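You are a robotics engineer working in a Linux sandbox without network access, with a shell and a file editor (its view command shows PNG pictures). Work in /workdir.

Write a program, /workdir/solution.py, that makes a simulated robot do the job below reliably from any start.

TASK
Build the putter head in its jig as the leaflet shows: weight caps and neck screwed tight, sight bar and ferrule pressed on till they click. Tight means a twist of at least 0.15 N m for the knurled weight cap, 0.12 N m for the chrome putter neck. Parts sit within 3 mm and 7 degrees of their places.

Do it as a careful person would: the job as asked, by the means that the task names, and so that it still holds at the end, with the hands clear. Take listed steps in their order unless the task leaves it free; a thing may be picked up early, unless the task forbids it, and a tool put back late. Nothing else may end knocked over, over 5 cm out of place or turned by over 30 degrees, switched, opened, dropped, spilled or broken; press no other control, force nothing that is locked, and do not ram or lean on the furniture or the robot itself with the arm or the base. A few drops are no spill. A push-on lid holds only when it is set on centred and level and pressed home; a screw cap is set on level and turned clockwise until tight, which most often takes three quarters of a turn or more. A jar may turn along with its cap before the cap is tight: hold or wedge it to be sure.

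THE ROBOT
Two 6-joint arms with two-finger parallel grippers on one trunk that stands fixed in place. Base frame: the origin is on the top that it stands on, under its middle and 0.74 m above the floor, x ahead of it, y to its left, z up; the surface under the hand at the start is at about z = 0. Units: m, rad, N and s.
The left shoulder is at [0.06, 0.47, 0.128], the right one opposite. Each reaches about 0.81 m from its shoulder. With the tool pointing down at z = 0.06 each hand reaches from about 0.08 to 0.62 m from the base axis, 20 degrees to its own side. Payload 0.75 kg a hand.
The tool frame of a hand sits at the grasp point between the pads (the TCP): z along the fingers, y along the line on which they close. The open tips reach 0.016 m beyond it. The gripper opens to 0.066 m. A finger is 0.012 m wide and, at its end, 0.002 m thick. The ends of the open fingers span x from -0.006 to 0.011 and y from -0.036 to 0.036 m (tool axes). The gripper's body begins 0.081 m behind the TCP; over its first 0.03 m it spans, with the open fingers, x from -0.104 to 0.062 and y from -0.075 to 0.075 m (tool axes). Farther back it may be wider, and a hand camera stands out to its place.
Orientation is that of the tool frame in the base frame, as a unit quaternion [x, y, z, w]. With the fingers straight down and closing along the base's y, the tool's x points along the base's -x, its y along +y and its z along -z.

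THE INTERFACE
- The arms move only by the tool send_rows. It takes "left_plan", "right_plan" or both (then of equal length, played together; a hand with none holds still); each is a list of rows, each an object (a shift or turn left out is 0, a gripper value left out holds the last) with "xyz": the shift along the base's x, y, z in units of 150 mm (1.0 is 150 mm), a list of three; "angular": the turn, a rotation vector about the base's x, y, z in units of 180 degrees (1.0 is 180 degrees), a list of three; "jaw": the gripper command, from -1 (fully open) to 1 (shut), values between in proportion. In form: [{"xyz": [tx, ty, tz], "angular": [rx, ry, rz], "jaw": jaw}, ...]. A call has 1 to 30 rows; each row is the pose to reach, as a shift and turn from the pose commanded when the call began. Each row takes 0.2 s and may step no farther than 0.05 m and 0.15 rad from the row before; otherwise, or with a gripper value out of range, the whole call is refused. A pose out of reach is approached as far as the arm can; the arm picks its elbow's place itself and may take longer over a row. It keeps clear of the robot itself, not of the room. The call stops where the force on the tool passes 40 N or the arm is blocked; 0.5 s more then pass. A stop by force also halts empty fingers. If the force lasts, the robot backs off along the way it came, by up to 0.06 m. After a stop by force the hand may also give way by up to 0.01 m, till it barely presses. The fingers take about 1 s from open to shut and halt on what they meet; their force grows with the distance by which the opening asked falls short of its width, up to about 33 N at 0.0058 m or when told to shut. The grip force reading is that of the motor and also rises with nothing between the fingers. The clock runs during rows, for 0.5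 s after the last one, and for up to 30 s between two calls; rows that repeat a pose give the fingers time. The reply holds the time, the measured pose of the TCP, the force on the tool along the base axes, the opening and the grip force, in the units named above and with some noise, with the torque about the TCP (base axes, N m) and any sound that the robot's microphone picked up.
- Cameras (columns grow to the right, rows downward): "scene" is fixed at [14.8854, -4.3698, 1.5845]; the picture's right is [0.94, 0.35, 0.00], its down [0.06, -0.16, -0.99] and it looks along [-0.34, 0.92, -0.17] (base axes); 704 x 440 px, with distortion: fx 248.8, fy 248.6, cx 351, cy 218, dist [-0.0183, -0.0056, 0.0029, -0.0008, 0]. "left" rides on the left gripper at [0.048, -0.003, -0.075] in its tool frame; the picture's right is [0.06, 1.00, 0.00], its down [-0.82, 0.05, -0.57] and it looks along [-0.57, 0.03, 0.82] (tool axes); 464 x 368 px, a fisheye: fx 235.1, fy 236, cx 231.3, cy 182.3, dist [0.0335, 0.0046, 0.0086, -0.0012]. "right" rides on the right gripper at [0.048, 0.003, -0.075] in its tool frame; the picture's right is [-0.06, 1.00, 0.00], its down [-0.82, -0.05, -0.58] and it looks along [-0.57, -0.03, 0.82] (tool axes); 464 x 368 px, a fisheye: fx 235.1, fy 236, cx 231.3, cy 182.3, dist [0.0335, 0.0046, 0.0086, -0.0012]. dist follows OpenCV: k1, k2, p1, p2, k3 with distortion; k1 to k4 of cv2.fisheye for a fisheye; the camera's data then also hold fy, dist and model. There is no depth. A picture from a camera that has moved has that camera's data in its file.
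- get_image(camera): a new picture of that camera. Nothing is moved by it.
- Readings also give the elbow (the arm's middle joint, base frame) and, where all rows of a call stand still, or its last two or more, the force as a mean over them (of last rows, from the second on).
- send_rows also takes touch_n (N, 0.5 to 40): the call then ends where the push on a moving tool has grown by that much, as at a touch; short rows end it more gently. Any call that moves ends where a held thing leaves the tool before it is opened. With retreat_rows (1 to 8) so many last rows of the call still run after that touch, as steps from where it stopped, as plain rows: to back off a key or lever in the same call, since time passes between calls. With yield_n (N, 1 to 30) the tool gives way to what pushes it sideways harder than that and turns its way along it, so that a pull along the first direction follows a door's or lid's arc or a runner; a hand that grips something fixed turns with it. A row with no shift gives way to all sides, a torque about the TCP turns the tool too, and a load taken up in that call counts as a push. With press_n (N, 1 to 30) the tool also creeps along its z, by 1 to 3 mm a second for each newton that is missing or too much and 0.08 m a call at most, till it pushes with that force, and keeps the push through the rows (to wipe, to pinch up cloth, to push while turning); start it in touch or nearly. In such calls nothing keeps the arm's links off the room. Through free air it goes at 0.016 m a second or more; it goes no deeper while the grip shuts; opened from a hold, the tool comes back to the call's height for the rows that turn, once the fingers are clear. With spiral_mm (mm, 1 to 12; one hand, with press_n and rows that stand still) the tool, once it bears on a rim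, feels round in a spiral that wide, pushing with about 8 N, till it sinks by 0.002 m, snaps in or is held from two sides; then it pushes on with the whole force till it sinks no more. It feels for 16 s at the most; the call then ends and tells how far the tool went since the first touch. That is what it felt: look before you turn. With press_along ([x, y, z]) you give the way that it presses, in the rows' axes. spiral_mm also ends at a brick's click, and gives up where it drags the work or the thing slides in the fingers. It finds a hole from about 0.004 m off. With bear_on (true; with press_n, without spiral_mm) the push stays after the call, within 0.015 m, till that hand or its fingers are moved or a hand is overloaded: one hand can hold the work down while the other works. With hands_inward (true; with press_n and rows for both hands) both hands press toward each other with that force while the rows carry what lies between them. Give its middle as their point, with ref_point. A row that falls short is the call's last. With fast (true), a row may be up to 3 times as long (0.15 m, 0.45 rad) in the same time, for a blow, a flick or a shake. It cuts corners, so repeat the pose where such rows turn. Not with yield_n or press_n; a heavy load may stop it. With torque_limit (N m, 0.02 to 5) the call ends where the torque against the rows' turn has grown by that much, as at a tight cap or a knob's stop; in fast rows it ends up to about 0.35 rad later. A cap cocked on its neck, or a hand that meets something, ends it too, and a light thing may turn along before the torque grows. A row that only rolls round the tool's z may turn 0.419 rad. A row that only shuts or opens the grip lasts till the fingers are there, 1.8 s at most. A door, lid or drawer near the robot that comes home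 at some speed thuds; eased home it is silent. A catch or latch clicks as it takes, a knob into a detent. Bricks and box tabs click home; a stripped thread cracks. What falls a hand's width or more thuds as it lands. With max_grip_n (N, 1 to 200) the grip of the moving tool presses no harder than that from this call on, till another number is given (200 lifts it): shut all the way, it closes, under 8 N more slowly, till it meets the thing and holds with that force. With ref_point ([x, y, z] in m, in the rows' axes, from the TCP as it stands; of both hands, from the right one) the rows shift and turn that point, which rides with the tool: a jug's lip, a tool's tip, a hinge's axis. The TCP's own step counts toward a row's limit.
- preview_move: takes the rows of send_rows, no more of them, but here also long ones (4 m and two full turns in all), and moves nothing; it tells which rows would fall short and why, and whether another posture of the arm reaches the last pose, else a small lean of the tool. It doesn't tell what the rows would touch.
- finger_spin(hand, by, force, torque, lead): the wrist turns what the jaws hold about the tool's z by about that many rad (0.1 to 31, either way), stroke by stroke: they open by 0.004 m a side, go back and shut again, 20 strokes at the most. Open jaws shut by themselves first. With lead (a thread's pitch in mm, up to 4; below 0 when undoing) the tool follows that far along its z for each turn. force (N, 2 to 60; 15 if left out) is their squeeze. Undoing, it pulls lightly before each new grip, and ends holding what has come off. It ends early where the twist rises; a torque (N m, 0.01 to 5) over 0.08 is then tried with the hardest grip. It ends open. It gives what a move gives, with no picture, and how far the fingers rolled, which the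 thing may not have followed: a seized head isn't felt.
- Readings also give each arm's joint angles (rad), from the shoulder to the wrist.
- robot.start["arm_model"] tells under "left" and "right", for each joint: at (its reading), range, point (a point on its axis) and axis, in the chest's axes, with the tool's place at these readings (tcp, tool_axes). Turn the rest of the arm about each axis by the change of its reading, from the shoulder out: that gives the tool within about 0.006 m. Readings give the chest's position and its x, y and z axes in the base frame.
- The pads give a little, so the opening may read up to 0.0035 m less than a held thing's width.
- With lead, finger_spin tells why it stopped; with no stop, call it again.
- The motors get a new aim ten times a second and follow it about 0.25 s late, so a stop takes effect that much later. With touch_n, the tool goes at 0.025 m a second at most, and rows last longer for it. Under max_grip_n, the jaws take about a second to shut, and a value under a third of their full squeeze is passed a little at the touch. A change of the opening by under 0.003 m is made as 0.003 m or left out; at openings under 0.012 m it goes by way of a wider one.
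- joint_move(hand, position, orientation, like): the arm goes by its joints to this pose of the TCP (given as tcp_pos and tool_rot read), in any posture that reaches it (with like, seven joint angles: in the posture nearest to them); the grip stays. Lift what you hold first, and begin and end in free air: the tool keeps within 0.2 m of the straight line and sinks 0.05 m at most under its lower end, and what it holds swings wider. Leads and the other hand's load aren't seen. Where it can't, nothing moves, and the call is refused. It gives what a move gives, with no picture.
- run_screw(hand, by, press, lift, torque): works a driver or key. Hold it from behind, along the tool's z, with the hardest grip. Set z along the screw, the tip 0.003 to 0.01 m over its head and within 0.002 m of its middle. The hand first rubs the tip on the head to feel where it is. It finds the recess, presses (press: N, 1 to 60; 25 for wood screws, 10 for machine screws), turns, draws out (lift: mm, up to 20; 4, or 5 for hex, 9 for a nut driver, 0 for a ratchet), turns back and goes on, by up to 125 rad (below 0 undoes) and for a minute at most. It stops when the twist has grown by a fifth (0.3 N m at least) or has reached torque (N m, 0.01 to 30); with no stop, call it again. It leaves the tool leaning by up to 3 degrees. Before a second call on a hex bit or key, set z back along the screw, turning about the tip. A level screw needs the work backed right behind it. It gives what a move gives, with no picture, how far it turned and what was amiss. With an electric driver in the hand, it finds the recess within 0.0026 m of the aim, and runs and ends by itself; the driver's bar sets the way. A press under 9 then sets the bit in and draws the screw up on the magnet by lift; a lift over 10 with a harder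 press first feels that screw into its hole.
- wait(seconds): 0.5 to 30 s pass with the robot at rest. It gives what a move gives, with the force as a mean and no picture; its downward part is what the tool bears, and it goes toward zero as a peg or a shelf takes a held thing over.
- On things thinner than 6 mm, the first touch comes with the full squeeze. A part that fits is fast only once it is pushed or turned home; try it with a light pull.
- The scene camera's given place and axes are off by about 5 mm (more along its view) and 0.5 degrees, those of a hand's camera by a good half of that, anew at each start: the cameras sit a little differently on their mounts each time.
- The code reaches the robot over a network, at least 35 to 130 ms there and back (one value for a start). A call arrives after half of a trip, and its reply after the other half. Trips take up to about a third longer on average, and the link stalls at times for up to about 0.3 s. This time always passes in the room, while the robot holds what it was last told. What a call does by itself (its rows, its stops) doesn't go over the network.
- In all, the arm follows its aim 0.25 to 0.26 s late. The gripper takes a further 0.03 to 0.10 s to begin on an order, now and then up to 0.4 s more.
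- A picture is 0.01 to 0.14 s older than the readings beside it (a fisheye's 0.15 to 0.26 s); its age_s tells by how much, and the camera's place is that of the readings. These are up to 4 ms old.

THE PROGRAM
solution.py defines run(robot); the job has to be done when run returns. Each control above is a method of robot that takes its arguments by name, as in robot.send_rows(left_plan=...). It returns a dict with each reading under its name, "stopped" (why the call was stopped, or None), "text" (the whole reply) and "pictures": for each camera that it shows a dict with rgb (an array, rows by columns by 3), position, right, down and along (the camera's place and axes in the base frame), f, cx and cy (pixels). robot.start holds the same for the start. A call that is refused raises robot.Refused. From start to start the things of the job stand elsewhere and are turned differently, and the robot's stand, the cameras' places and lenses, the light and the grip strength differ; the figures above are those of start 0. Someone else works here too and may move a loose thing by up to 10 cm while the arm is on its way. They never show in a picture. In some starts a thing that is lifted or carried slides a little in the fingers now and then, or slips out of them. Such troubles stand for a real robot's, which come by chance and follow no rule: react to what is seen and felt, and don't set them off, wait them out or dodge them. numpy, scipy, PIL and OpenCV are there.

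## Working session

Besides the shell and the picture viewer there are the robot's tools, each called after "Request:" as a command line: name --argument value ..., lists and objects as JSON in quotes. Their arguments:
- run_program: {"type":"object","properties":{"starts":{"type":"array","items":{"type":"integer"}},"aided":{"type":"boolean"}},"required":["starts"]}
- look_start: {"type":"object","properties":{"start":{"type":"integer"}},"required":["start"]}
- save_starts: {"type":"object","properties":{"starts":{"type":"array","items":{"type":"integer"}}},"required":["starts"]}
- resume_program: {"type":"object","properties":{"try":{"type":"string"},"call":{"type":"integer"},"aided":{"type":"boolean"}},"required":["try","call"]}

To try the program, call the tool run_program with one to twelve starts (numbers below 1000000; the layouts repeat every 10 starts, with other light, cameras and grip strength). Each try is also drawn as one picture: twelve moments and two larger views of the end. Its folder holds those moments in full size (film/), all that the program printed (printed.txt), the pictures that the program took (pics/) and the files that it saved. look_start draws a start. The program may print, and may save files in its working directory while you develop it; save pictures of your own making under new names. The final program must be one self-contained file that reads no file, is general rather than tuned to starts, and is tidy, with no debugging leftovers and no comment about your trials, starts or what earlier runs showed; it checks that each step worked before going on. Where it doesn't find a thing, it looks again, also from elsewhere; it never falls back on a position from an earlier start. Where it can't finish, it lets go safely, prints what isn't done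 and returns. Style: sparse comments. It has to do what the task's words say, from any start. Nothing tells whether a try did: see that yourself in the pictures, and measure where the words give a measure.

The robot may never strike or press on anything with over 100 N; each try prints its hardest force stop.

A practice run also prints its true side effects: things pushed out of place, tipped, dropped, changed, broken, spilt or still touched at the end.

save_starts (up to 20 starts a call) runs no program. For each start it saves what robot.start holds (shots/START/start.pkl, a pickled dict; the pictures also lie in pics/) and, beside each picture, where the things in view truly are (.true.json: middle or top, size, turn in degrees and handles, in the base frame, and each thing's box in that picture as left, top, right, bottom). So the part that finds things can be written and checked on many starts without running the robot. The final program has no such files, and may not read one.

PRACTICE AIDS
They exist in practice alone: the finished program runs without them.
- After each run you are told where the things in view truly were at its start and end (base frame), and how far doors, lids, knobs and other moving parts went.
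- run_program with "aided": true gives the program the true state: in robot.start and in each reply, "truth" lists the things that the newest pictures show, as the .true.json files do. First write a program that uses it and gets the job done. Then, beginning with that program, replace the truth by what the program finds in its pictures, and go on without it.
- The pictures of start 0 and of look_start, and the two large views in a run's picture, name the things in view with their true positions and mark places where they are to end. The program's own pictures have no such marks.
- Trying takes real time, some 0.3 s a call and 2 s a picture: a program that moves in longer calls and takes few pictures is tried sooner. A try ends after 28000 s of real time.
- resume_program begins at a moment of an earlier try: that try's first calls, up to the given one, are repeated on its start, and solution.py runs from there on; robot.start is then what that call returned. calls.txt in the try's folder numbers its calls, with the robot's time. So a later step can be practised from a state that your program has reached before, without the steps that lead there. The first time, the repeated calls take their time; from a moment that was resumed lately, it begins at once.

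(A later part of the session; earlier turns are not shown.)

```bash
cd /workdir && cat src/f_cell.py tools/x1.py
```

```text
# ---------------------------------------------------------------- ways to hold each part

# Where the fingertips go in the part's frame (mm), the heading of the closing line (degrees), the width there.
GRIPS = {
    "frame": [((0, -12, 7), 0, 13.6)],
    "damper": [((0, 0, 8), 90, 10), ((0, 0, 8), 0, 40)],
    "face insert": [((0, 0, 15), 90, 4)],
    "brass ring": [((0, 0, 2.5), 0, 26)],
    "red ring": [((0, 0, 2.5), 0, 26)],
    "weight cap": [((0, 0, 3), 0, 24)],
    "crown plate": [((0, 24, 1), 0, 34)],
    "sight bar": [((0, 0, 4.5), 0, 10), ((0, 0, 4.5), 90, 54)],
    "neck": [((0, 0, 14), 0, 14)],
    "ferrule": [((0, 0, 5), 0, 14)],
}
ROUND = ("brass ring", "red ring", "weight cap", "neck", "ferrule")
REVERSIBLE = ("damper", "face insert", "sight bar")
SCREWED = ("weight cap", "neck")
DOWN = np.diag([-1.0, 1.0, -1.0])
HOVER = 0.045


class Hold:
    """The tool's pose in the frame of the part that it grips."""

    def __init__(self, name, tips, closing, width, lean, cost):
        R = rot(UP * (closing - 90) * DEG) @ rot([0, -lean * DEG, 0]) @ DOWN
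        tips = np.array(tips) * MM + UP * 5 * MM * abs(np.sin(lean * DEG))
        self.T = pose(tips - R @ [0 if name in SCREWED and not lean else PAD_MIDDLE, 0, TIP], R)
        self.width, self.lean = width * MM, lean
        self.cost = cost + 0.08 * abs(lean) + 0.5 * (lean > 0) + 0.7 * (lean != 0)


def holds(name):
    return [Hold(name, tips, closing + flip, width, lean, 0.7 * k) for k, (tips, closing, width) in enumerate(GRIPS[name])
            for flip in ((0,) if name in ROUND else (0, 180)) for lean in (0, -12, 12, -20, 20, -28, 28, -35, 35, -42, 42)]


def likenesses(name, T):
    """The poses that are as good as T, with a slight liking for T itself."""
    turns = range(0, 360, 30) if name in ROUND else (0, 180) if name in REVERSIBLE else (0,)
    return [(T @ at_mm(0, 0, 0, a), 0.5 * (name in REVERSIBLE and a > 0)) for a in turns]


def agreed(result):
    return sum(share * weight for share, weight in result.values()) / (sum(weight for _, weight in result.values()) + 5)


# ---------------------------------------------------------------- the work cell

class Cell:
    def __init__(self, robot):
        self.robot, self.kit = robot, Kit()
        self.arms = [Arm(robot, side, robot.start) for side in ("right", "left")]
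        self.fixtures = [self.kit.leaflet, Body("mast", [Cylinder(0, 0, 50, 0, 700, BLACK)])]
        self.bases = [Body("base", [Cylinder(0, 0, 115, 0, 25, BLACK)], flat(*arm.chain.shoulder[:2])) for arm in self.arms]
        self.offsets = {}

    def scene(self, arm):
        return self.kit.bodies + [self.kit.leaflet] + arm.bodies

    def survey(self):
        for arm in self.arms:
            arm.calibrate(self.robot.start["pictures"][arm.side])
        pic = self.robot.start["pictures"]["scene"]
        view = View(pic, Body("camera", [], camera_pose(pic)))
        plan = Plan(view, [], (0.3, 0), np.array([0.42, 0.7]), 0.004, 0.01)
        for stand in self.kit.stands:
            family, found = self.kit.family(stand), []
            for stand.T in sightings(plan, family, np.arange(0, 360, 7.5) * DEG, 4):
                found.append((agreed(fit(view, family, family, {stand: sigma(6, 0, 0, 5)}, (7, 4, 2))), stand.T))
            score, stand.T = max(found, key=lambda f: f[0])
            note("survey", stand.name, score, show(stand.T))  # dev
        self.kit.leaflet.T, _ = leaflet_pose([Plan(view, self.kit.bodies, (0.45, 0), np.array([0.6, 0.8]), 0.005)], self.kit.jig.T[:2, 3])

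    # ------------------------------------------------------------ planning

    def obstacles(self, *but):
        return [b for b in self.kit.bodies if b not in but] + self.fixtures + self.bases

    def effort(self, arm, T, width, part):
        """How awkward it is to come down to this tool pose; infinite where it can't be done."""
        spare = min(arm.chain.spare(T), arm.chain.spare(raised(T, HOVER)))
        q = arm.angles(T) if spare > 6 * MM else None
        if q is None or abs(q[5]) > 2.8 or q[4] < 0.25:
            return np.inf
        things = [b for b in self.obstacles(part) if b in self.fixtures or norm(b.world()[:2, 3] - T[:2, 3]) < 0.3]
        fingers, rest = arm.room(q, width + 5 * MM, things)
        if fingers < 0.3 * MM or rest < -10 * MM:
            return np.inf
        return 2 / (1 + fingers / MM) + max(0, 1 - rest / 0.03) ** 2 * 3 + max(0, 1 - spare / 0.03) ** 2 * 3 + 0.2 * q[5] ** 2

    def easiest(self, arm, hold, part, poses):
        return min(((self.effort(arm, T @ hold.T, hold.width, part) + cost, T) for T, cost in poses), key=lambda c: c[0])

    def carry_plan(self, part, starts, ends, limit=np.inf):
        """The easiest way for one arm to take the part from one of some poses to one of some others."""
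        best = (limit,)
        for hold in sorted(holds(part.name), key=lambda h: h.cost):
            for arm in self.arms:
                if hold.cost < best[0]:
                    first, start = self.easiest(arm, hold, part, starts)
                    if hold.cost + first < best[0]:
                        second, end = self.easiest(arm, hold, part, ends)
                        if hold.cost + first + second < best[0]:
                            best = (hold.cost + first + second, arm, hold, start, end)
        return best

    def free_spots(self, part, count=3):
        """Bare places on the table that both arms reach."""
        P = np.array([(x, y, 0.004) for x in np.arange(0.08, 0.46, 0.02) for y in np.arange(-0.2, 0.2, 0.02)])
        size = max(norm(s.centre[:2]) + s.radius for s in part.solids)
        room = np.min([b.distance(P) for b in self.obstacles(part)], axis=0) - size
        spare = np.min([[arm.chain.spare(pose(p + UP * HOVER, DOWN)) for p in P] for arm in self.arms], axis=0)
        score = np.minimum(room, 0.04) + np.minimum(spare, 0.04) - 0.1 * norm(P - self.kit.jig.T[:3, 3])
        score[room < 0.012] = -np.inf
        spots = []
        while len(spots) < count and score.max() > -np.inf:
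            spots.append(P[score.argmax()])
            score[norm(P - spots[-1]) < 0.05] = -np.inf
        return spots

    def next_carry(self, part, seat):
        """The arm, hold, start and end of the next carry, and whether it ends at the seat or on the table."""
        starts = likenesses(part.name, part.world())[:None if part.name in ROUND else 1]
        ends = likenesses(part.name, seat)
        cost, *plan = self.carry_plan(part, starts, ends)
        seats = True
        if part.name != "face insert":
            for x, y, _ in self.free_spots(part) if cost > 5 else ():
                for yaw in (0,) if part.name in ROUND else (0, 90, 180, 270):
                    stop = likenesses(part.name, flat(x, y, 0, yaw_of(seat) + yaw * DEG))[:len(starts)]
                    second = self.carry_plan(part, stop, ends, cost - 3)
                    first = self.carry_plan(part, starts, stop, cost - 3 - second[0]) if len(second) > 1 else second
                    if len(first) > 1:
                        cost, plan, seats = first[0] + second[0] + 3, first[1:], False
        if not plan:
            raise Failed(f"no arm reaches the {part.name} and its place")
        note("plan", part.name, plan[0].side, "lean", plan[1].lean, "cost", cost, seats, show(plan[2] @ plan[1].T), show(plan[3] @ plan[1].T))  # dev
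        return *plan, seats

    # ------------------------------------------------------------ moving about

    def route(self, arm, q, height):
        """Joint angles from here to q, lifted so that the hand clears everything on the way."""
        things = self.obstacles(arm.held)
        best = (-np.inf, None)
        for lift, pull in ((0, 0), (0.03, 0), (0.06, 0.03), (0.1, 0.06), (0.16, 0.1), (0.24, 0.12)):
            path = []
            count = int(np.abs(q - arm.q).max() / 0.1) + 4
            for k in np.linspace(0, 1, count + 1)[1:-1]:
                step = arm.q + k * (q - arm.q)
                T = arm.chain.pose(step + arm.offset)
                arch = min(1.0, 4 * k, 4 * (1 - k))
                T[2, 3] = max(T[2, 3], arm.tool.T[2, 3] * (1 - k) + height * k) + lift * arch
                inward = unit((arm.chain.shoulder - T[:3, 3]) * [1, 1, 0])
                T[:3, 3] += inward * max(pull * arch, 2 * (4 * MM - arm.chain.spare(T)))
                lifted = arm.angles(T, step)
                path.append(step if lifted is None else lifted)
            near = np.linspace(0, 1, 3)[1:, None]
            checks = np.vstack([a + near * (b - a) for a, b in zip([arm.q] + path, path + [q])])
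            hang = 0.02 if arm.held else 0
            room = np.array([min(f - hang, r) for f, r in (arm.room(c, arm.width, things) for c in checks)])
            margin = (room - np.minimum(0.025, np.linspace(room[0], room[-1], len(room)) - 0.004)).min()
            if margin > best[0]:
                best = (margin, path)
            if margin >= 0:
                break
        note("route", arm.side, lift, best[0] / MM, room.min() / MM)  # dev
        return best[1] + [q]

    def travel(self, arm, goal, jaw=None):
        other = self.arms[arm is self.arms[0]]
        if norm(other.tool.T[:2, 3] - goal[:2, 3]) < 0.45 and other.side not in self.parked:
            self.park(other)
        self.parked.discard(arm.side)
        q = arm.angles(goal)
        if q is None or not arm.follow(self.route(arm, q, goal[2, 3]), jaw=jaw):
            raise Failed(f"the {arm.side} arm didn't get through")

    parked = set()

    def park(self, arm):
        outward = np.sign(arm.chain.shoulder[1])
        T = pose(arm.chain.shoulder * [1, 1, 0] + [0.27, 0.1 * outward, 0.2], rot(UP * 0.35 * outward) @ DOWN)
        arm.follow(self.route(arm, arm.angles(T), T[2, 3]))
        self.parked.add(arm.side)

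    # ------------------------------------------------------------ seeing

    def orient(self, arm, view, stand, wide=False):
        """Corrects the arm's pose by a stand in its picture."""
        marks, scene, prior = self.kit.family(stand), self.scene(arm), arm.tool.T
        if wide:
            arm.tool.T = slide_search(view, scene, marks, arm.tool, grid(x=(27, 3), y=(27, 3), z=(10, 5), rz=(6, 3)))[0]
        result = fit(view, scene, marks, {arm.tool: sigma(8, 8, 3, 3)}, (8, 5, 3, 2) if wide else (5, 3, 2), {arm.tool: prior})
        note("orient", arm.side, stand.name, agreed(result), show6(gap(arm.tool.T, prior)))  # dev
        arm.believe(arm.tool.T)
        self.offsets[arm.side, stand] = arm.offset
        return agreed(result)

    def refine(self, arm, view, part, loose, nudges=None):
        """Corrects a part's pose; returns how well the picture shows it."""
        scene, home, found = self.scene(arm), part.T, []
        for k, part.T in enumerate([home] + ([] if nudges is None else slide_search(view, scene, [part], part, nudges, 2))):
            share, weight = fit(view, scene, [part], {part: loose}, (4, 2, 2))[part]
            found.append((share + 0.08 * (k == 0), share, part.T))
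        _, share, part.T = max(found, key=lambda f: f[0])
        note("refine", part.name, [round(f[1], 2) for f in found], weight, show6(gap(part.T, home)))  # dev
        return share

    def stand_of(self, body):
        return body if body.parent is None else self.stand_of(body.parent)

    def go_over(self, arm, goal, stand, jaw=None):
        arm.offset = self.offsets.get((arm.side, stand), arm.offset)
        arm.read(arm.reply)
        self.travel(arm, goal, jaw)


def fingers_loose():
    return np.array([1.0 * MM, 0.4 * MM, 1.0 * MM, 0.7 * DEG, 1.5 * DEG, 0.7 * DEG])


def pick(self, arm, part, hold, start):
    part.place(start)
    stand = self.stand_of(part)
    mark = stand if stand in self.kit.stands else self.kit.jig
    self.go_over(arm, raised(start @ hold.T, HOVER), mark, -1)
    for k, height in enumerate((0.02, 0.0)):
        view = arm.look()
        self.orient(arm, view, mark, wide=k == 0)
        if part is not mark:
            self.refine(arm, view, part, sigma(2, 0, 0, 0 if part.name in ROUND else 3), grid(x=(8, 1), y=(8, 1)))
        snap(arm, "pick " + part.name)
        goal = raised(part.world() @ hold.T, height)
        if k:
            arm.open(min(WIDEST, hold.width + 12 * MM))
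            arm.line(raised(goal, 0.004), 0.008)
        arm.line(goal, 0.008)
        note(" err", show6(gap(arm.tool.T, goal)))
    arm.settle(goal, 0.4 * MM)
    note(" settled", show6(gap(arm.tool.T, goal)))
    arm.send([arm.aim], jaw=1.0, hold=2)
    note("shut", arm.width / MM, arm.reply[arm.side + "_gripper_force"], show6(gap(arm.tool.T, goal)), arm.force)
    view = arm.look()
    self.orient(arm, view, mark)
    part.attach(arm.tool)
    arm.held = part
    self.refine(arm, view, part, fingers_loose())
    note(" in hand vs plan", show6(gap(part.T, inv(hold.T))))
    snap(arm, "shut " + part.name)
    arm.line(raised(arm.tool.T, 0.015), 0.005)
    arm.line(raised(arm.tool.T, HOVER - 0.012))
    note("lifted", arm.width / MM, arm.force)


def align(self, arm, part, seat, entry, mark):
    self.go_over(arm, raised(seat, entry + 0.025) @ inv(part.T), mark)
    for k, height in enumerate((0.008, 0.002, 0.002)):
        view = arm.look()
        self.orient(arm, view, mark, wide=k == 0)
        self.refine(arm, view, part, fingers_loose(), grid(x=(5, 1), z=(5, 1), ry=(8, 4)) if k == 0 else None)
        snap(arm, "over " + part.name)
        goal = raised(seat, entry + height) @ inv(part.T)
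        if k < 2:
            arm.line(goal, 0.008)
        note(" err", show6(gap(arm.tool.T, goal)), arm.width / MM)
        if k:
            arm.settle(goal)
            note(" settled", show6(gap(part.world(), raised(seat, entry + height))))


def report(self, arm, part, seat, mark, tag):
    view = arm.look()
    self.orient(arm, view, mark)
    self.refine(arm, view, part, fingers_loose() if arm.held else sigma(2, 2, 2, 0 if part.name in ROUND else 2))
    snap(arm, tag + " " + part.name)
    d = gap(part.world(), seat)
    note("REPORT", tag, part.name, show6(np.r_[d[:3] @ seat[:3, :3], d[3:] @ seat[:3, :3]]), arm.force)


def lower(self, arm, part, seat, depth):
    goal = raised(seat, depth) @ inv(part.T)
    arm.line(goal, 0.003, touching=True)
    note("lowered", show6(gap(arm.tool.T, goal)), arm.force, arm.torque)


def release(self, arm, part, hold, parent):
    arm.open(hold.width + 6 * MM)
    part.attach(parent)
    arm.held = None
    arm.line(raised(arm.tool.T, 0.03), 0.008)
    arm.open()


def carry(self, part, parent, local, entry, depth, after=None):
    while True:
        seat = parent.world() @ local
        arm, hold, start, end, seats = self.next_carry(part, raised(seat, max(0, depth) * MM))
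        end = raised(end, -max(0, depth) * MM * seats)
        pick(self, arm, part, hold, start)
        align(self, arm, part, end, entry * MM if seats else 0.002, self.kit.jig)
        lower(self, arm, part, end, depth * MM if seats else -0.001)
        report(self, arm, part, end, self.kit.jig, "held")
        if after and seats:
            after(arm, part, end)
        release(self, arm, part, hold, parent if seats else None)
        part.place(end)
        report(self, arm, part, end, self.kit.jig, "free")
        if seats:
            return


def spin(torque):
    def go(arm, part, end):
        for k in range(3):
            r = arm.robot.finger_spin(hand=arm.side, by=12, force=15, torque=torque, lead=1.0)
            before = arm.tool.T
            T = part.world()
            arm.read(r)
            arm.resync()
            part.place(T)
            note("spin", show6(gap(arm.tool.T, before)), arm.width / MM, arm.torque)
            if "twist" in r["text"] or "tight" in r["text"]:
                break
    return go


def run(robot):
    self = Cell(robot)
    self.survey()
    kit = self.kit
    for arm in self.arms:
        self.park(arm)
    carry(self, kit.frame, kit.jig, at_mm(0, 5, JIG_TOP), 10, -1)
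    carry(self, kit.damper, kit.frame, at_mm(0, POCKET_Y, 6), 14, 7)
    carry(self, kit.insert, kit.frame, at_mm(0, SLOT_Y, 2), 18, 4)
    for rings, z in ((kit.brass, WING_TOP), (kit.red, WING_TOP + 8)):
        for ring, s in zip(rings, (1, -1)):
            carry(self, ring, kit.frame, at_mm(s * STUD_X, STUD_Y, z), STUD_TOP - z, 1)
    for cap, s in zip(kit.caps, (1, -1)):
        carry(self, cap, kit.frame, at_mm(s * STUD_X, STUD_Y, 20), STUD_TOP - 20, 0, spin(0.18))
    for arm in self.arms:
        self.park(arm)
```

```bash
cd /workdir && cat src/c_see.py src/d_find.py
```

```text
# ---------------------------------------------------------------- pictures

def camera_pose(pic):
    return pose(pic["position"], orthogonal(np.c_[pic["right"], pic["down"], pic["along"]]))


class View:
    """A picture, with its camera as a body."""

    def __init__(self, pic, camera):
        self.camera = camera
        self.rgb = pic["rgb"].astype(np.float32)
        self.size = np.array(self.rgb.shape[1::-1])
        self.f = np.array([pic["f"], pic.get("fy", pic["f"])])
        self.c = np.array([pic["cx"], pic["cy"]])
        self.dist = np.array(pic.get("dist", np.zeros(5)), float)
        self.fisheye = pic.get("model") == "fisheye"
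        r, g, b = self.rgb[::3, ::3].reshape(-1, 3).T
        green = (g > 1.15 * r) & (g > 1.05 * b) & (g > 50)
        self.gain = np.ones(3)
        if green.sum() > 200:
            seen = np.array([np.median(c[green]) for c in (r, g, b)]) / TABLE
            self.gain = seen[1] * (seen / seen[1]) ** 0.5

    def bent(self, angle):
        k, a2 = self.dist, angle * angle
        return angle * (1 + a2 * (k[0] + a2 * (k[1] + a2 * (k[2] + a2 * k[3]))))

    def distorted(self, xy):
        k1, k2, p1, p2, k3 = self.dist
        x, y = xy[..., 0], xy[..., 1]
        r2 = np.minimum(x * x + y * y, 4.0)
        radial = 1 + r2 * (k1 + r2 * (k2 + r2 * k3))
        return np.stack([x * radial + 2 * p1 * x * y + p2 * (r2 + 2 * x * x),
                         y * radial + p1 * (r2 + 2 * y * y) + 2 * p2 * x * y], -1)

    def project(self, P):
        Q = apply(inv(self.camera.world()), P)
        if self.fisheye:
            r = norm(Q[..., :2]) + 1e-12
            xy = Q[..., :2] * (self.bent(np.minimum(np.arctan2(r, Q[..., 2]), 1.7)) / r)[..., None]
        else:
            xy = self.distorted(Q[..., :2] / np.maximum(Q[..., 2:], 1e-3))
        return xy * self.f + self.c

    def rays(self, uv):
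        xy = (uv - self.c) / self.f
        if self.fisheye:
            r = norm(xy) + 1e-12
            angle = r.copy()
            for _ in range(6):
                angle *= r / self.bent(angle)
            d = np.c_[xy * (np.sin(angle) / r)[:, None], np.cos(angle)]
        else:
            plain = xy.copy()
            for _ in range(6):
                plain += xy - self.distorted(plain)
            d = unit(np.c_[plain, np.ones(len(xy))])
        return d @ self.camera.world()[:3, :3].T

    def eye(self):
        return self.camera.world()[:3, 3]

    def inside(self, uv, margin=5):
        ok = ((uv > margin) & (uv < self.size - 1 - margin)).all(-1)
        return ok & (norm(uv - self.c) < 1.12 * self.f[0] - margin) if self.fisheye else ok

    def sample(self, uv, image=None):
        image = self.rgb if image is None else image
        return cv2.remap(image, uv.astype(np.float32), None, cv2.INTER_LINEAR, borderMode=cv2.BORDER_REPLICATE)

    def predict(self, bodies, uv):
        rays = self.rays(uv)
        _, colour, facing, owner = cast(bodies, self.eye(), rays)
        colour *= (SIDE_SHADE + (1 - SIDE_SHADE) * np.maximum(facing, 0))[:, None]
        for k in np.unique(owner[colour[:, 0] < 0]):
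            shiny = (colour[:, 0] < 0) & (owner == k)
            behind = cast(bodies[:k] + bodies[k + 1:], self.eye(), rays[shiny])[1]
            colour[shiny] = MIRROR_SHADE * np.where(behind < 0, GREY, behind)
        return colour, owner


SIDE_SHADE, MIRROR_SHADE = 0.68, 0.85
TAPS = np.arange(-3.75, 4, 0.5)
WINDOW = np.exp(-0.5 * (TAPS / 2.0) ** 2)
WINDOW /= WINDOW.sum()


class Edges:
    """Points on the visible edges of some bodies, each with the colours expected across it."""

    def __init__(self, view, scene, bodies, spacing=3.0, most=450):
        self.view, self.bodies = view, bodies
        eye = view.eye()
        found = [self.points(body, scene, eye, spacing, most) for body in bodies]
        self.which = np.concatenate([np.full(len(f[0]), k) for k, f in enumerate(found)])
        self.local, self.along, self.solid = (np.concatenate([f[i] for f in found]) for i in range(3))
        uv, self.normal = self.pixels()
        taps = (uv[:, None] + TAPS[:, None] * self.normal[:, None]).reshape(-1, 2)
        colours, owner = view.predict(scene, taps)
        colours, owner = colours.reshape(-1, len(TAPS), 3), owner.reshape(-1, len(TAPS))
        mid = len(TAPS) // 2
        keep = norm(colours[:, mid] - colours[:, mid - 1]) > 8
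        keep &= ~np.isin(owner, [k for k, b in enumerate(scene) if b.name in VAGUE]).any(1)
        self.colours = gaussian_filter1d(colours, 1.6, axis=1, mode="nearest")
        for name in ("which", "local", "along", "solid", "normal", "colours"):
            setattr(self, name, getattr(self, name)[keep])

    def points(self, body, scene, eye, spacing, most):
        T = body.world()
        lines = [s.edges(apply(inv(T), eye)) for s in body.solids]
        a, b = np.vstack([l[0] for l in lines]), np.vstack([l[1] for l in lines])
        solid = np.concatenate([np.full(len(l[0]), k) for k, l in enumerate(lines)])
        marks = np.linspace(0, 1, 5)[:, None, None]
        length = norm(np.diff(self.view.project(apply(T, a + marks * (b - a))), axis=0)).sum(0)
        ends = np.cumsum(length)
        run = np.arange(spacing / 2, ends[-1], spacing)
        line = np.searchsorted(ends, run)
        local = b[line] + (a - b)[line] * ((ends[line] - run) / length[line])[:, None]
        P = apply(T, local)
        keep = np.flatnonzero(self.view.inside(self.view.project(P)))
        to = P[keep] - eye
        keep = keep[cast(scene, eye, unit(to))[0] > norm(to) - 0.3 * MM]
        if len(keep) > most:
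            keep = keep[np.linspace(0, len(keep) - 1, most).astype(int)]
        return local[keep], unit(b - a)[line[keep]], solid[line[keep]]

    def world(self, local=None):
        local = self.local if local is None else local
        P = np.empty_like(local)
        for k, body in enumerate(self.bodies):
            P[self.which == k] = apply(body.world(), local[self.which == k])
        return P

    def pixels(self):
        uv = self.view.project(self.world())
        t = unit(self.view.project(self.world(self.local + 1e-5 * self.along)) - uv)
        return uv, np.c_[-t[:, 1], t[:, 0]]

    def match(self, reach):
        """How well each edge's colours fit the picture at each shift along its normal."""
        self.uv, _ = self.pixels()
        self.shifts = np.arange(-reach, reach + 0.25, 0.5)
        offsets = np.arange(TAPS[0] - reach, TAPS[-1] + reach + 0.25, 0.5)
        seen = self.view.sample(self.uv[:, None] + offsets[:, None] * self.normal[:, None])
        seen = np.lib.stride_tricks.sliding_window_view(seen, len(TAPS), axis=1)
        want = np.minimum(self.colours * self.view.gain, 252).transpose(0, 2, 1)
        want_mean, seen_mean = want @ WINDOW, seen @ WINDOW
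        want = want - want_mean[..., None]
        want_power = (want ** 2 @ WINDOW).sum(-1)[:, None] + 1.0
        seen_power = ((seen ** 2) @ WINDOW - seen_mean ** 2).sum(-1)
        common = np.maximum(np.einsum("nsck,nck->ns", seen, want * WINDOW), 0)
        self.shape = common ** 2 / (want_power * (seen_power + 12.0))
        self.common = common
        strength = np.log(np.maximum(common / want_power, 1e-3))
        tone = np.log(seen_mean + 25) - np.log(want_mean + 25)[:, None]
        bright = tone.mean(-1)
        hue = norm(tone - bright[..., None])
        odd = (strength / 1.1) ** 2 + (bright / np.where(bright < 0, 0.55, 0.35)) ** 2 + (hue / 0.25) ** 2
        self.score = self.shape ** 2 * np.exp(-0.5 * odd)
        self.weight = np.minimum(1.0, 0.25 + np.sqrt(want_power[:, 0]) / 40)

    def peaks(self, expected, spread):
        """The shift of the best match near the expected one, and its score."""
        rows = np.arange(len(self.score))
        inner = self.score[:, 1:-1]
        top = (inner >= self.score[:, :-2]) & (inner >= self.score[:, 2:])
        near = np.exp(-0.5 * ((self.shifts[1:-1] - expected[:, None]) / spread) ** 2)
        j = (inner * top * near).argmax(1) + 1
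        lo, mid, hi = (self.shape[rows, j + k] for k in (-1, 0, 1))
        fine = np.clip(0.5 * (hi - lo) / np.maximum(2 * mid - lo - hi, 1e-6), -1, 1)
        return self.shifts[j] + 0.5 * fine, self.score[rows, j] * top[rows, j - 1]

    def slopes(self, movers):
        """Pixels along each normal for a nudge of each mover, in its parent's axes."""
        P = self.world()
        uv = self.view.project(P)
        g = np.stack([((self.view.project(P + 1e-6 * e) - uv) * self.normal).sum(1) for e in np.eye(3)], 1) / 1e-6
        columns = []
        for mover in movers:
            axes = np.eye(3) if mover.parent is None else mover.parent.world()[:3, :3]
            sign = np.array([b.rides_on(mover) for b in self.bodies], float) - self.view.camera.rides_on(mover)
            lever = np.cross(P - mover.world()[:3, 3], g)
            columns.append(np.c_[g @ axes, lever @ axes] * sign[self.which, None])
        return np.hstack(columns)

    def agreement(self):
        """For each body: the share of its edges that the picture shows in their places, and their number."""
        shift, score = self.peaks(np.zeros(len(self.uv)), 1.0)
        good = np.minimum(1, score / 0.4) * np.exp(-0.5 * (shift / 0.9) ** 2)
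        total = np.bincount(self.which, self.weight, len(self.bodies))
        hits = np.bincount(self.which, self.weight * good, len(self.bodies))
        return {b: (h / (t + 1), t) for b, h, t in zip(self.bodies, hits, total)}


def sigma(xy, z, tilt, yaw):
    return np.array([xy * MM, xy * MM, z * MM, tilt * DEG, tilt * DEG, yaw * DEG]) + 1e-7


def fit(view, scene, bodies, loose, reaches=(6, 3, 2), priors=None):
    """Moves the loose bodies (body: its uncertainty) until the edges of `bodies` match the picture."""
    movers = list(loose)
    priors = {m: m.T.copy() for m in movers} | (priors or {})
    stiffness = np.diag(1 / np.concatenate([loose[m] for m in movers]) ** 2)
    for reach in reaches:
        edges = Edges(view, scene, bodies, 3.0 if reach < 4 else 4.0)
        if len(edges.local) < 5:
            return {b: (0.0, 0.0) for b in bodies}
        edges.match(reach + 1)
        J = edges.slopes(movers)
        drift = np.concatenate([gap(m.T, priors[m]) for m in movers])
        x = np.zeros(J.shape[1])
        for spread in np.geomspace(reach, max(0.6, reach / 5), 7):
            shift, score = edges.peaks(J @ x, 1.5 * spread)
            w = edges.weight * score / (1 + ((shift - J @ x) / spread) ** 2) ** 2 / max(0.7, spread) ** 2
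            x = np.linalg.solve((J.T * w) @ J + stiffness, J.T @ (w * shift) - stiffness @ drift)
        for k, m in enumerate(movers):
            m.T = nudged(m.T, x[6 * k:6 * k + 6])
    edges.match(2)
    return edges.agreement()


def slide_search(view, scene, bodies, mover, nudges, keep=1):
    """The poses of `mover`, out of the given nudges, at which the bodies' edges best meet the picture."""
    edges = Edges(view, scene, bodies, 4.0, 160)
    home = mover.T
    if len(edges.local) < 5:
        return [home]
    sides = np.minimum(edges.colours[:, [2, -3]] * view.gain, 252)
    want = np.log(sides + 25)
    step = want[:, 1] - want[:, 0]
    image = np.log(cv2.GaussianBlur(view.rgb, (0, 0), 1.2) + 25)
    axes = np.eye(3) if mover.parent is None else mover.parent.world()[:3, :3]
    sign = (np.array([b.rides_on(mover) for b in bodies], float) - view.camera.rides_on(mover))[edges.which]
    P, pivot = edges.world(), mover.world()[:3, 3]
    scores = []
    for chunk in np.array_split(nudges, len(nudges) // 400 + 1):
        turn, shift = rot(chunk[:, 3:] @ axes.T), chunk[:, :3] @ axes.T
        ahead = (P - pivot) @ turn.transpose(0, 2, 1) + pivot + shift[:, None]
        back = (P - pivot - shift[:, None]) @ turn + pivot
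        uv = view.project(np.where(sign[:, None] > 0, ahead, np.where(sign[:, None] < 0, back, P)))
        a, b = (view.sample(uv + s * edges.normal, image) for s in (-2.5, 2.5))
        contrast = np.clip(((b - a) * step).sum(-1) / ((step ** 2).sum(-1) + 0.02), 0, 1)
        wrong = (((a - want[:, 0]) ** 2 + (b - want[:, 1]) ** 2).sum(-1))
        scores.append((contrast * np.exp(-wrong / 1.0) * view.inside(uv, 2)).sum(1))
    scores = np.concatenate(scores)
    best = []
    for _ in range(keep):
        k = scores.argmax()
        best.append(nudged(home, nudges[k]))
        scores[(np.abs(nudges - nudges[k]) <= 0.16 * np.ptp(nudges, axis=0)).all(1)] = -1
    return best


def grid(x=0, y=0, z=0, rx=0, ry=0, rz=0):
    """All nudges from spans (half width, step) in mm and degrees."""
    spans = [np.arange(-s[0], s[0] + 1e-6, s[1]) if s else np.zeros(1) for s in (x, y, z, rx, ry, rz)]
    return np.stack(np.meshgrid(*spans), -1).reshape(-1, 6) * [MM, MM, MM, DEG, DEG, DEG]


# ---------------------------------------------------------------- finding things anywhere

def tones(rgb):
    """Brightness and two hues, scaled so that 1 is a telling difference."""
    r, g, b = np.moveaxis(np.log(np.asarray(rgb, np.float32) + 20), -1, 0)
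    return np.stack([(r + g + b) / 3 / 0.4, (r - g) / 0.16, (b - g) / 0.2], -1)


class Plan:
    """A picture redrawn as seen from straight above, true to scale at one height."""

    def __init__(self, view, hiders, centre, half, step, z=0.0):
        self.view, self.step, self.z = view, step, z
        self.corner = np.asarray(centre[:2]) - half
        n = np.round(2 * np.broadcast_to(half, 2) / step).astype(int)
        x, y = np.meshgrid(self.corner[0] + step * np.arange(n[0]), self.corner[1] + step * np.arange(n[1]))
        P = np.stack([x, y, np.full_like(x, z)], -1)
        uv = view.project(P)
        ahead = unit(P - view.eye()) @ view.camera.world()[:3, 2]
        self.seen = view.inside(uv, 2) & (ahead > (0.2 if view.fisheye else 0.5))
        self.seen[self.seen] = cast(hiders, view.eye(), unit(P[self.seen] - view.eye()))[3] < 0
        blur = max(0.5, 0.4 * step * view.f[0] / max(view.eye()[2] - z, 0.05))
        self.tones = tones(view.sample(uv, cv2.GaussianBlur(view.rgb, (0, 0), blur)) / view.gain)

    def like(self, colour):
        return (np.exp(-0.5 * ((self.tones - tones(colour)) ** 2).sum(-1)) * self.seen).astype(np.float32)

    def green(self):
        bright, red, blue = np.moveaxis(self.tones - tones(TABLE), -1, 0)
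        return self.seen & (np.abs(red) < 1.2) & (np.abs(blue) < 1.2) & (np.abs(bright) < 1.5)

    def pick(self, image, P):
        uv = ((P[..., :2] - self.corner) / self.step).astype(np.float32)
        return cv2.remap(image.astype(np.float32), uv, None, cv2.INTER_LINEAR)


def stencil(bodies, step):
    """Masks by colour of some bodies seen from above, about the first one's origin; None is their surround."""
    origin = bodies[0].world()[:3, 3] * [1, 1, 0]
    reach = max(norm(apply(b.world(), np.vstack(s.edges(UP)))[:, :2] - origin[:2]).max() for b in bodies for s in b.solids)
    rim = max(2, round(0.15 * reach / step))
    n = int(reach / step) + rim + 1
    x, y = np.meshgrid(*2 * [np.arange(-n, n + 1) * step])
    _, colour, _, owner = cast(bodies, origin + 3 * UP, unit(np.c_[x.ravel(), y.ravel(), np.full(x.size, -3.0)]))
    body = (owner >= 0).reshape(x.shape)
    masks = {None: (cv2.dilate(body.astype(np.uint8), np.ones((2 * rim + 1,) * 2)) > 0) & ~body}
    for c in np.unique(colour[(owner >= 0) & (colour[:, 0] > 0)], axis=0):
        mask = (colour == c).all(1).reshape(x.shape) & body
        if mask.sum() > 0.015 * body.sum():
            masks[tuple(c)] = mask
    return {c: m.astype(np.float32) / m.sum() ** 0.5 for c, m in masks.items()}


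def sightings(plan, bodies, turns, count):
    """The likeliest poses of the first body, turned about the vertical and slid from where it is."""
    masks = stencil(bodies, plan.step)
    maps = {c: plan.like(c) for c in masks if c}
    main = max(maps, key=lambda c: masks[c].sum())
    maps[None] = plan.seen * (1 - np.clip(2 * maps[main], 0, 1))
    size = len(masks[None])
    scores = []
    for turn in turns:
        M = cv2.getRotationMatrix2D((size // 2, size // 2), -turn / DEG, 1)
        shares = {c: cv2.filter2D(maps[c] + 0.3 * ~plan.seen, -1, cv2.warpAffine(m, M, m.shape), borderType=0) / m.sum()
                  for c, m in masks.items()}
        scores.append(sum(masks[c].sum() * np.log(np.maximum(share, 0) + 0.1) for c, share in shares.items()))
    scores, home, found = np.array(scores), bodies[0].world(), []
    for _ in range(count):
        k, row, col = np.unravel_index(scores.argmax(), scores.shape)
        found.append(pose(np.r_[plan.corner + plan.step * np.array([col, row]), home[2, 3]], rot(UP * turns[k]) @ home[:3, :3]))
        near = size // 5 + 1
        scores[np.abs(wrap(turns - turns[k])) < 0.6, max(0, row - near):row + near, max(0, col - near):col + near] = -np.inf
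    return found


def leaflet_pose(plans, work):
    """Where a tent of the leaflet's size, facing the work, best covers the paper seen on the green table."""
    maps = []
    for plan in plans:
        green = cv2.morphologyEx(plan.green().astype(np.uint8), cv2.MORPH_OPEN, np.ones((5, 5)))
        if green.sum() < 500:
            continue
        table = cv2.fillConvexPoly(np.zeros_like(green), cv2.convexHull(cv2.findNonZero(green)), 1)
        bright, red, blue = np.moveaxis(plan.tones - tones((190, 186, 175)), -1, 0)
        paper = plan.seen & (table > 0) & (bright > -1.8) & (np.abs(red) < 0.9) & (np.abs(blue) < 0.9)
        maps.append((plan, cv2.GaussianBlur(paper - 1.5 * plan.green(), (0, 0), 1.5)))

    def scores(places, n):
        u, v = (a.ravel() for a in np.meshgrid((np.arange(2 * n) + 0.5) / n - 1, (np.arange(n) + 0.5) / n))
        P = np.vstack([np.c_[0.21 * u, s * 0.097 * (1 - v), 0 * v] for s in (1, -1)]
                      + [np.c_[0 * u + s * 0.21, 0.097 * u * (1 - v), 0 * v] for s in (1, -1)])
        P += np.outer(np.tile(v, 4), [0, 0.045, 0.265])
        area = np.vstack([np.outer(0 * u + 0.42, [0, s * 0.265, 0.097 - s * 0.045]) for s in (1, -1)]
                         + [np.outer(0.194 * (1 - v), [s * 0.265, 0, 0]) for s in (1, -1)]) / len(u)
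        turn = rot(UP * places[:, 2:]).transpose(0, 2, 1)
        P, area = P @ turn + np.c_[places[:, :2], 0 * places[:, 0]][:, None], area @ turn
        total = 0
        for plan, image in maps:
            to = P - plan.view.eye()
            ground = plan.view.eye() + to * (plan.view.eye()[2] / np.maximum(-to[..., 2:], 1e-3))
            total = total + (plan.pick(image, ground) * np.maximum(-(area * to).sum(-1), 0) / norm(to) ** 3).sum(1)
        return total

    if not maps:
        return None, 0.0
    best = np.array([0.35, 0.0, 0.0])
    for n, spans in ((4, ((400, 25), (550, 50), (90, 10))), (8, ((40, 8), (64, 16), (10, 2.5))), (14, ((9, 3), (16, 4), (3, 1)))):
        places = best + grid(x=spans[0], y=spans[1], rz=spans[2])[:, [0, 1, 5]]
        behind = np.sin(places[:, 2]) * (work[0] - places[:, 0]) < np.cos(places[:, 2]) * (work[1] - places[:, 1])
        places[behind, 2] += np.pi
        score = np.concatenate([scores(chunk, n) for chunk in np.array_split(places, len(places) // 500 + 1)])
        best = places[score.argmax()]
    return flat(best[0], best[1], 0, best[2]), score.max()
```

```bash
cd /workdir && cat tools/devtail.py tools/build.py tools/snaps.py tools/jlog.py tools/x2.py tools/dev.py tools/fake.py; ls runs runs/008_start6 runs/009_start6
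```

```text
import pickle, time, traceback
np.set_printoptions(suppress=True, linewidth=200, precision=2)
CALLS, SNAPS, CELL, EXTRA = [], [], [], []


def show(T):
    flip = T[2, 2] < 0
    S = T @ pose(R=DOWN) if flip else T
    return "(%.1f %.1f %.1f y%.1f t%.1f)" % (*(T[:3, 3] / MM), yaw_of(S) / DEG, tilt_of(S) / DEG)


def show6(d):
    return "[%.2f %.2f %.2f | %.2f %.2f %.2f]" % (*(d[:3] / MM), *(d[3:] / DEG))


def note(*a):
    print("#%d" % len(CALLS), *[("%.2f" % x if isinstance(x, (float, np.floating)) else [round(float(y), 2) for y in x] if isinstance(x, list) else x) for x in a])


def snap(arm, tag):
    c = CELL[0]
    n = max(i for i, k in enumerate(CALLS) if k[0] == "get_image") + 1
    SNAPS.append(dict(n=n, side=arm.side, tag=tag, cam=arm.camera.T.copy(), tool=arm.tool.T.copy(), width=arm.width, q=arm.q.copy(),
                      bodies=[b.world().copy() for b in c.kit.bodies + [c.kit.leaflet]], held=c.kit.bodies.index(arm.held) if arm.held else None))


class Recorder:
    def __init__(self, robot):
        self.robot, self.start, self.Refused = robot, robot.start, robot.Refused

    def __getattr__(self, name):
        def call(**k):
            r = getattr(self.robot, name)(**k)
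            CALLS.append((name, k, {a: b for a, b in r.items() if a != "pictures"}))
            extra = [l for l in r["text"].split("\n") if not l.startswith(("time", "left", "right", "chest", "head"))]
            if name != "get_image" and (extra or r["stopped"]):
                note("REPLY", name, r["stopped"], "|", " / ".join(extra))
            return r
        return call


real_run = run
real_init = Cell.__init__


def init(self, robot):
    CELL.append(self)
    real_init(self, robot)


Cell.__init__ = init


def run(robot):
    t = time.process_time()
    try:
        real_run(Recorder(robot))
    except Exception:
        print(traceback.format_exc())
    pickle.dump(dict(calls=CALLS, snaps=SNAPS, start=robot.start, extra=EXTRA), open("log.pkl", "wb"))
    print("calls", len(CALLS), "pics", sum(c[0] == "get_image" for c in CALLS), "cpu %.0f" % (time.process_time() - t))
import sys,glob,re
mode=sys.argv[1] if len(sys.argv)>1 else 'dev'
files=sorted(glob.glob('/workdir/src/*.py'))+sys.argv[2:]
s=''.join(open(f).read() for f in files)
if mode=='final':
    s=''.join(l for l in s.splitlines(True) if not l.rstrip().endswith('# dev'))
else:
    s+=open('/workdir/tools/devtail.py').read()
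compile(s,'solution.py','exec')
open('/workdir/solution.py','w').write(s);print(len(s.splitlines()),'lines')
"""usage: snaps.py RUN n[,n..] [cols scale x0 y0 x1 y1]; n = picture call number"""
import sys;sys.path.insert(0,'/workdir/tools')
from dev import *
loadsrc(globals(),['a_geom.py','b_models.py','c_see.py','d_find.py','e_arm.py','../tools/ba.py'])
def rundir(r): return glob.glob(f'/workdir/runs/{int(r):03d}_*')[0]
def loadpic(d,n,side):
    j=json.load(open(f'{d}/pics/{n:03d}_{side}.json'));j['rgb']=cv2.imread(f'{d}/pics/{n:03d}_{side}.png')[...,::-1].copy();return j
def restore(d,s):
    kit=Kit();tool=Body('tool',[],s['tool'].copy());B=kit.bodies+[kit.leaflet]
    for b,T in zip(B,s['bodies']): b.parent=None;b.T=T.copy()
    if s['held'] is not None: B[s['held']].attach(tool)
    H=[]
    for g in (1,-1):
        f,k=finger_solids(g);H.append(Body('finger',f,pose((0,g*s['width']/2,0)),tool));H.append(Body('knuckle',k,None,H[-1]))
    return View(loadpic(d,s['n'],s['side']),Body('camera',[],s['cam'],tool)),kit,B+H,tool
if __name__=='__main__':
    d=rundir(sys.argv[1]);S={s['n']:s for s in pickle.load(open(d+'/log.pkl','rb'))['snaps']}
    a=[float(x) for x in sys.argv[3:]];a+=[3,3,130,20,340,220][len(a):];ims=[]
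    for n in sys.argv[2].split(','):
        raw=n.endswith('r');s=S[int(n.rstrip('r'))];v,kit,scene,tool=restore(d,s)
        im=draw(v,scene,[b for b in scene if b.name not in VAGUE][:1 if raw else None] ,int(a[1]),[int(x) for x in a[2:]]).copy()
        if raw: im=cv2.resize(((v.rgb/255)**0.75*255).astype(np.uint8)[int(a[3]):int(a[5]),int(a[2]):int(a[4]),::-1],None,fx=int(a[1]),fy=int(a[1]),interpolation=cv2.INTER_CUBIC)
        cv2.putText(im,f"{s['n']} {s['tag']}",(4,14),0,0.5,(0,255,255),1);ims.append(im)
    mont(ims,'/workdir/view/a.png',int(a[0]),1)
import sys;sys.path.insert(0,'/workdir/tools')
from dev import *
loadsrc(globals(),['a_geom.py','b_models.py','c_see.py','d_find.py','e_arm.py'])
np.set_printoptions(suppress=True,linewidth=200,precision=1)
def series(run):
    d=glob.glob(f'/workdir/runs/{int(run):03d}_*')[0];s=d.split('start')[-1]
    L=pickle.load(open(d+'/log.pkl','rb'));st=L.get('start') or pickle.load(open(f'/workdir/shots/{s}/start.pkl','rb'))
    out=[]
    for side in('left','right'):
        a=Arm(None,side,st);C=a.chain.pose(a.aim);qc=a.aim
        for n,(name,k,r) in enumerate(L['calls'],1):
            if side+'_plan' not in k and k.get('hand')!=side: continue
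            q0=a.q;a.read(r);c0=qc;cs=[]
            if name=='send_rows' and not r['stopped']:
                for row in k[side+'_plan']:
                    P=nudged(C,np.r_[np.array(row.get('xyz',[0,0,0]))*.15,np.array(row.get('angular',[0,0,0]))*np.pi]);x=a.chain.solve(P,qc);qc=qc if x is None else x;cs.append(qc)
                C=P
            else: qc=a.q+a.sag(a.q);C=a.chain.pose(qc)
            out.append(dict(n=n,side=side,q=a.q,dq=a.q-q0,qc=qc,dc=qc-c0,e=qc-a.q-a.sag(a.q),play=a.play(a.q),cs=cs,c0=c0,k=k,r=r))
    return sorted(out,key=lambda o:o['n'])
if __name__=='__main__':
    f=lambda v:' '.join('%6.1f'%(x*1e3) for x in v)
    for o in series(sys.argv[1]):
        if any(int(a.split('-')[0])<=o['n']<=int(a.split('-')[1]) for a in sys.argv[2:]):
            print('%3d'%o['n'],'dc',f(o['dc']),' dq',f(o['dq']),' e',f(o['e']),len(o['cs']))


def run(robot):
    self = Cell(robot)
    self.survey()
    rng = np.random.default_rng(0)
    arm = self.arms[0]
    self.park(self.arms[1])
    self.travel(arm, pose((0.29, -0.13, 0.085), DOWN))
    q0 = arm.q.copy()
    mid, h = q0 + arm.sag(q0), arm.play(q0)
    s = np.array([1, 1, 1, 1, -1, 1.0])
    for rows in (1, 3):
        for size in (3, 6, 12, 24):
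            for k in range(16):
                side = 1 if k % 2 else -1
                aim = mid + side * s * (h + size * 0.5e-3) + rng.uniform(-1.5e-3, 1.5e-3, 6)
                before, a0 = arm.q, arm.aim
                arm.send(list(np.linspace(arm.aim, aim, rows + 1)[1:]), hold=1)
                q1 = arm.q
                if k % 4 > 1:
                    arm.send([arm.aim], hold=3)
                EXTRA.append((rows, size, side, aim, before, q1, arm.q, a0, mid - q0, k))
import sys,json,pickle,glob,time,os
sys.path.insert(0,'/workdir/tools')
from mont import mont
def loadsrc(g,names):
    for n in names:
        exec(compile(open('/workdir/src/'+n).read(),n,'exec'),g)
"""Dry run: ideal kinematics, start pictures only; catches crashes and shows the plans."""
import sys,pickle,numpy as np
g={};exec(compile(open('/workdir/solution.py').read(),'solution.py','exec'),g);globals().update(g)
for s in sys.argv[1:]:
    st=pickle.load(open(f'/workdir/shots/{s}/start.pkl','rb'))
    class R: start=st;Refused=Exception
    c=Cell(R());c.survey();kit=c.kit;t=time.time()
    def go(part,parent,local,up=0):
        for _ in range(2):
            arm,hold,a,b,seats=c.next_carry(part,parent.world()@local)
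            part.parent=None;part.T=b
            if seats: part.T=raised(b,-up*MM);part.attach(parent);return
    go(kit.frame,kit.jig,at_mm(0,5,14));go(kit.damper,kit.frame,at_mm(0,POCKET_Y,13),7);go(kit.insert,kit.frame,at_mm(0,SLOT_Y,6),4)
    for P,z in((kit.brass,4),(kit.red,12),(kit.caps,20)):
        for p,k in zip(P,(1,-1)): go(p,kit.frame,at_mm(39*k,32,z))
    go(kit.plate,kit.frame,at_mm(0,-34,20));go(kit.bar,kit.frame,at_mm(0,11,25));go(kit.neck,kit.frame,at_mm(45,-34,25));go(kit.ferrule,kit.frame,at_mm(45,-34,67))
    print(s,time.time()-t)
runs:
002_start1
004_start6
005_start6
006_start6
007_start6
008_start6
009_start6

runs/008_start6:
calls.txt
film
film.png
log.pkl
pics
printed.txt
solution.py

runs/009_start6:
calls.txt
film
film.png
log.pkl
pics
printed.txt
solution.py
```

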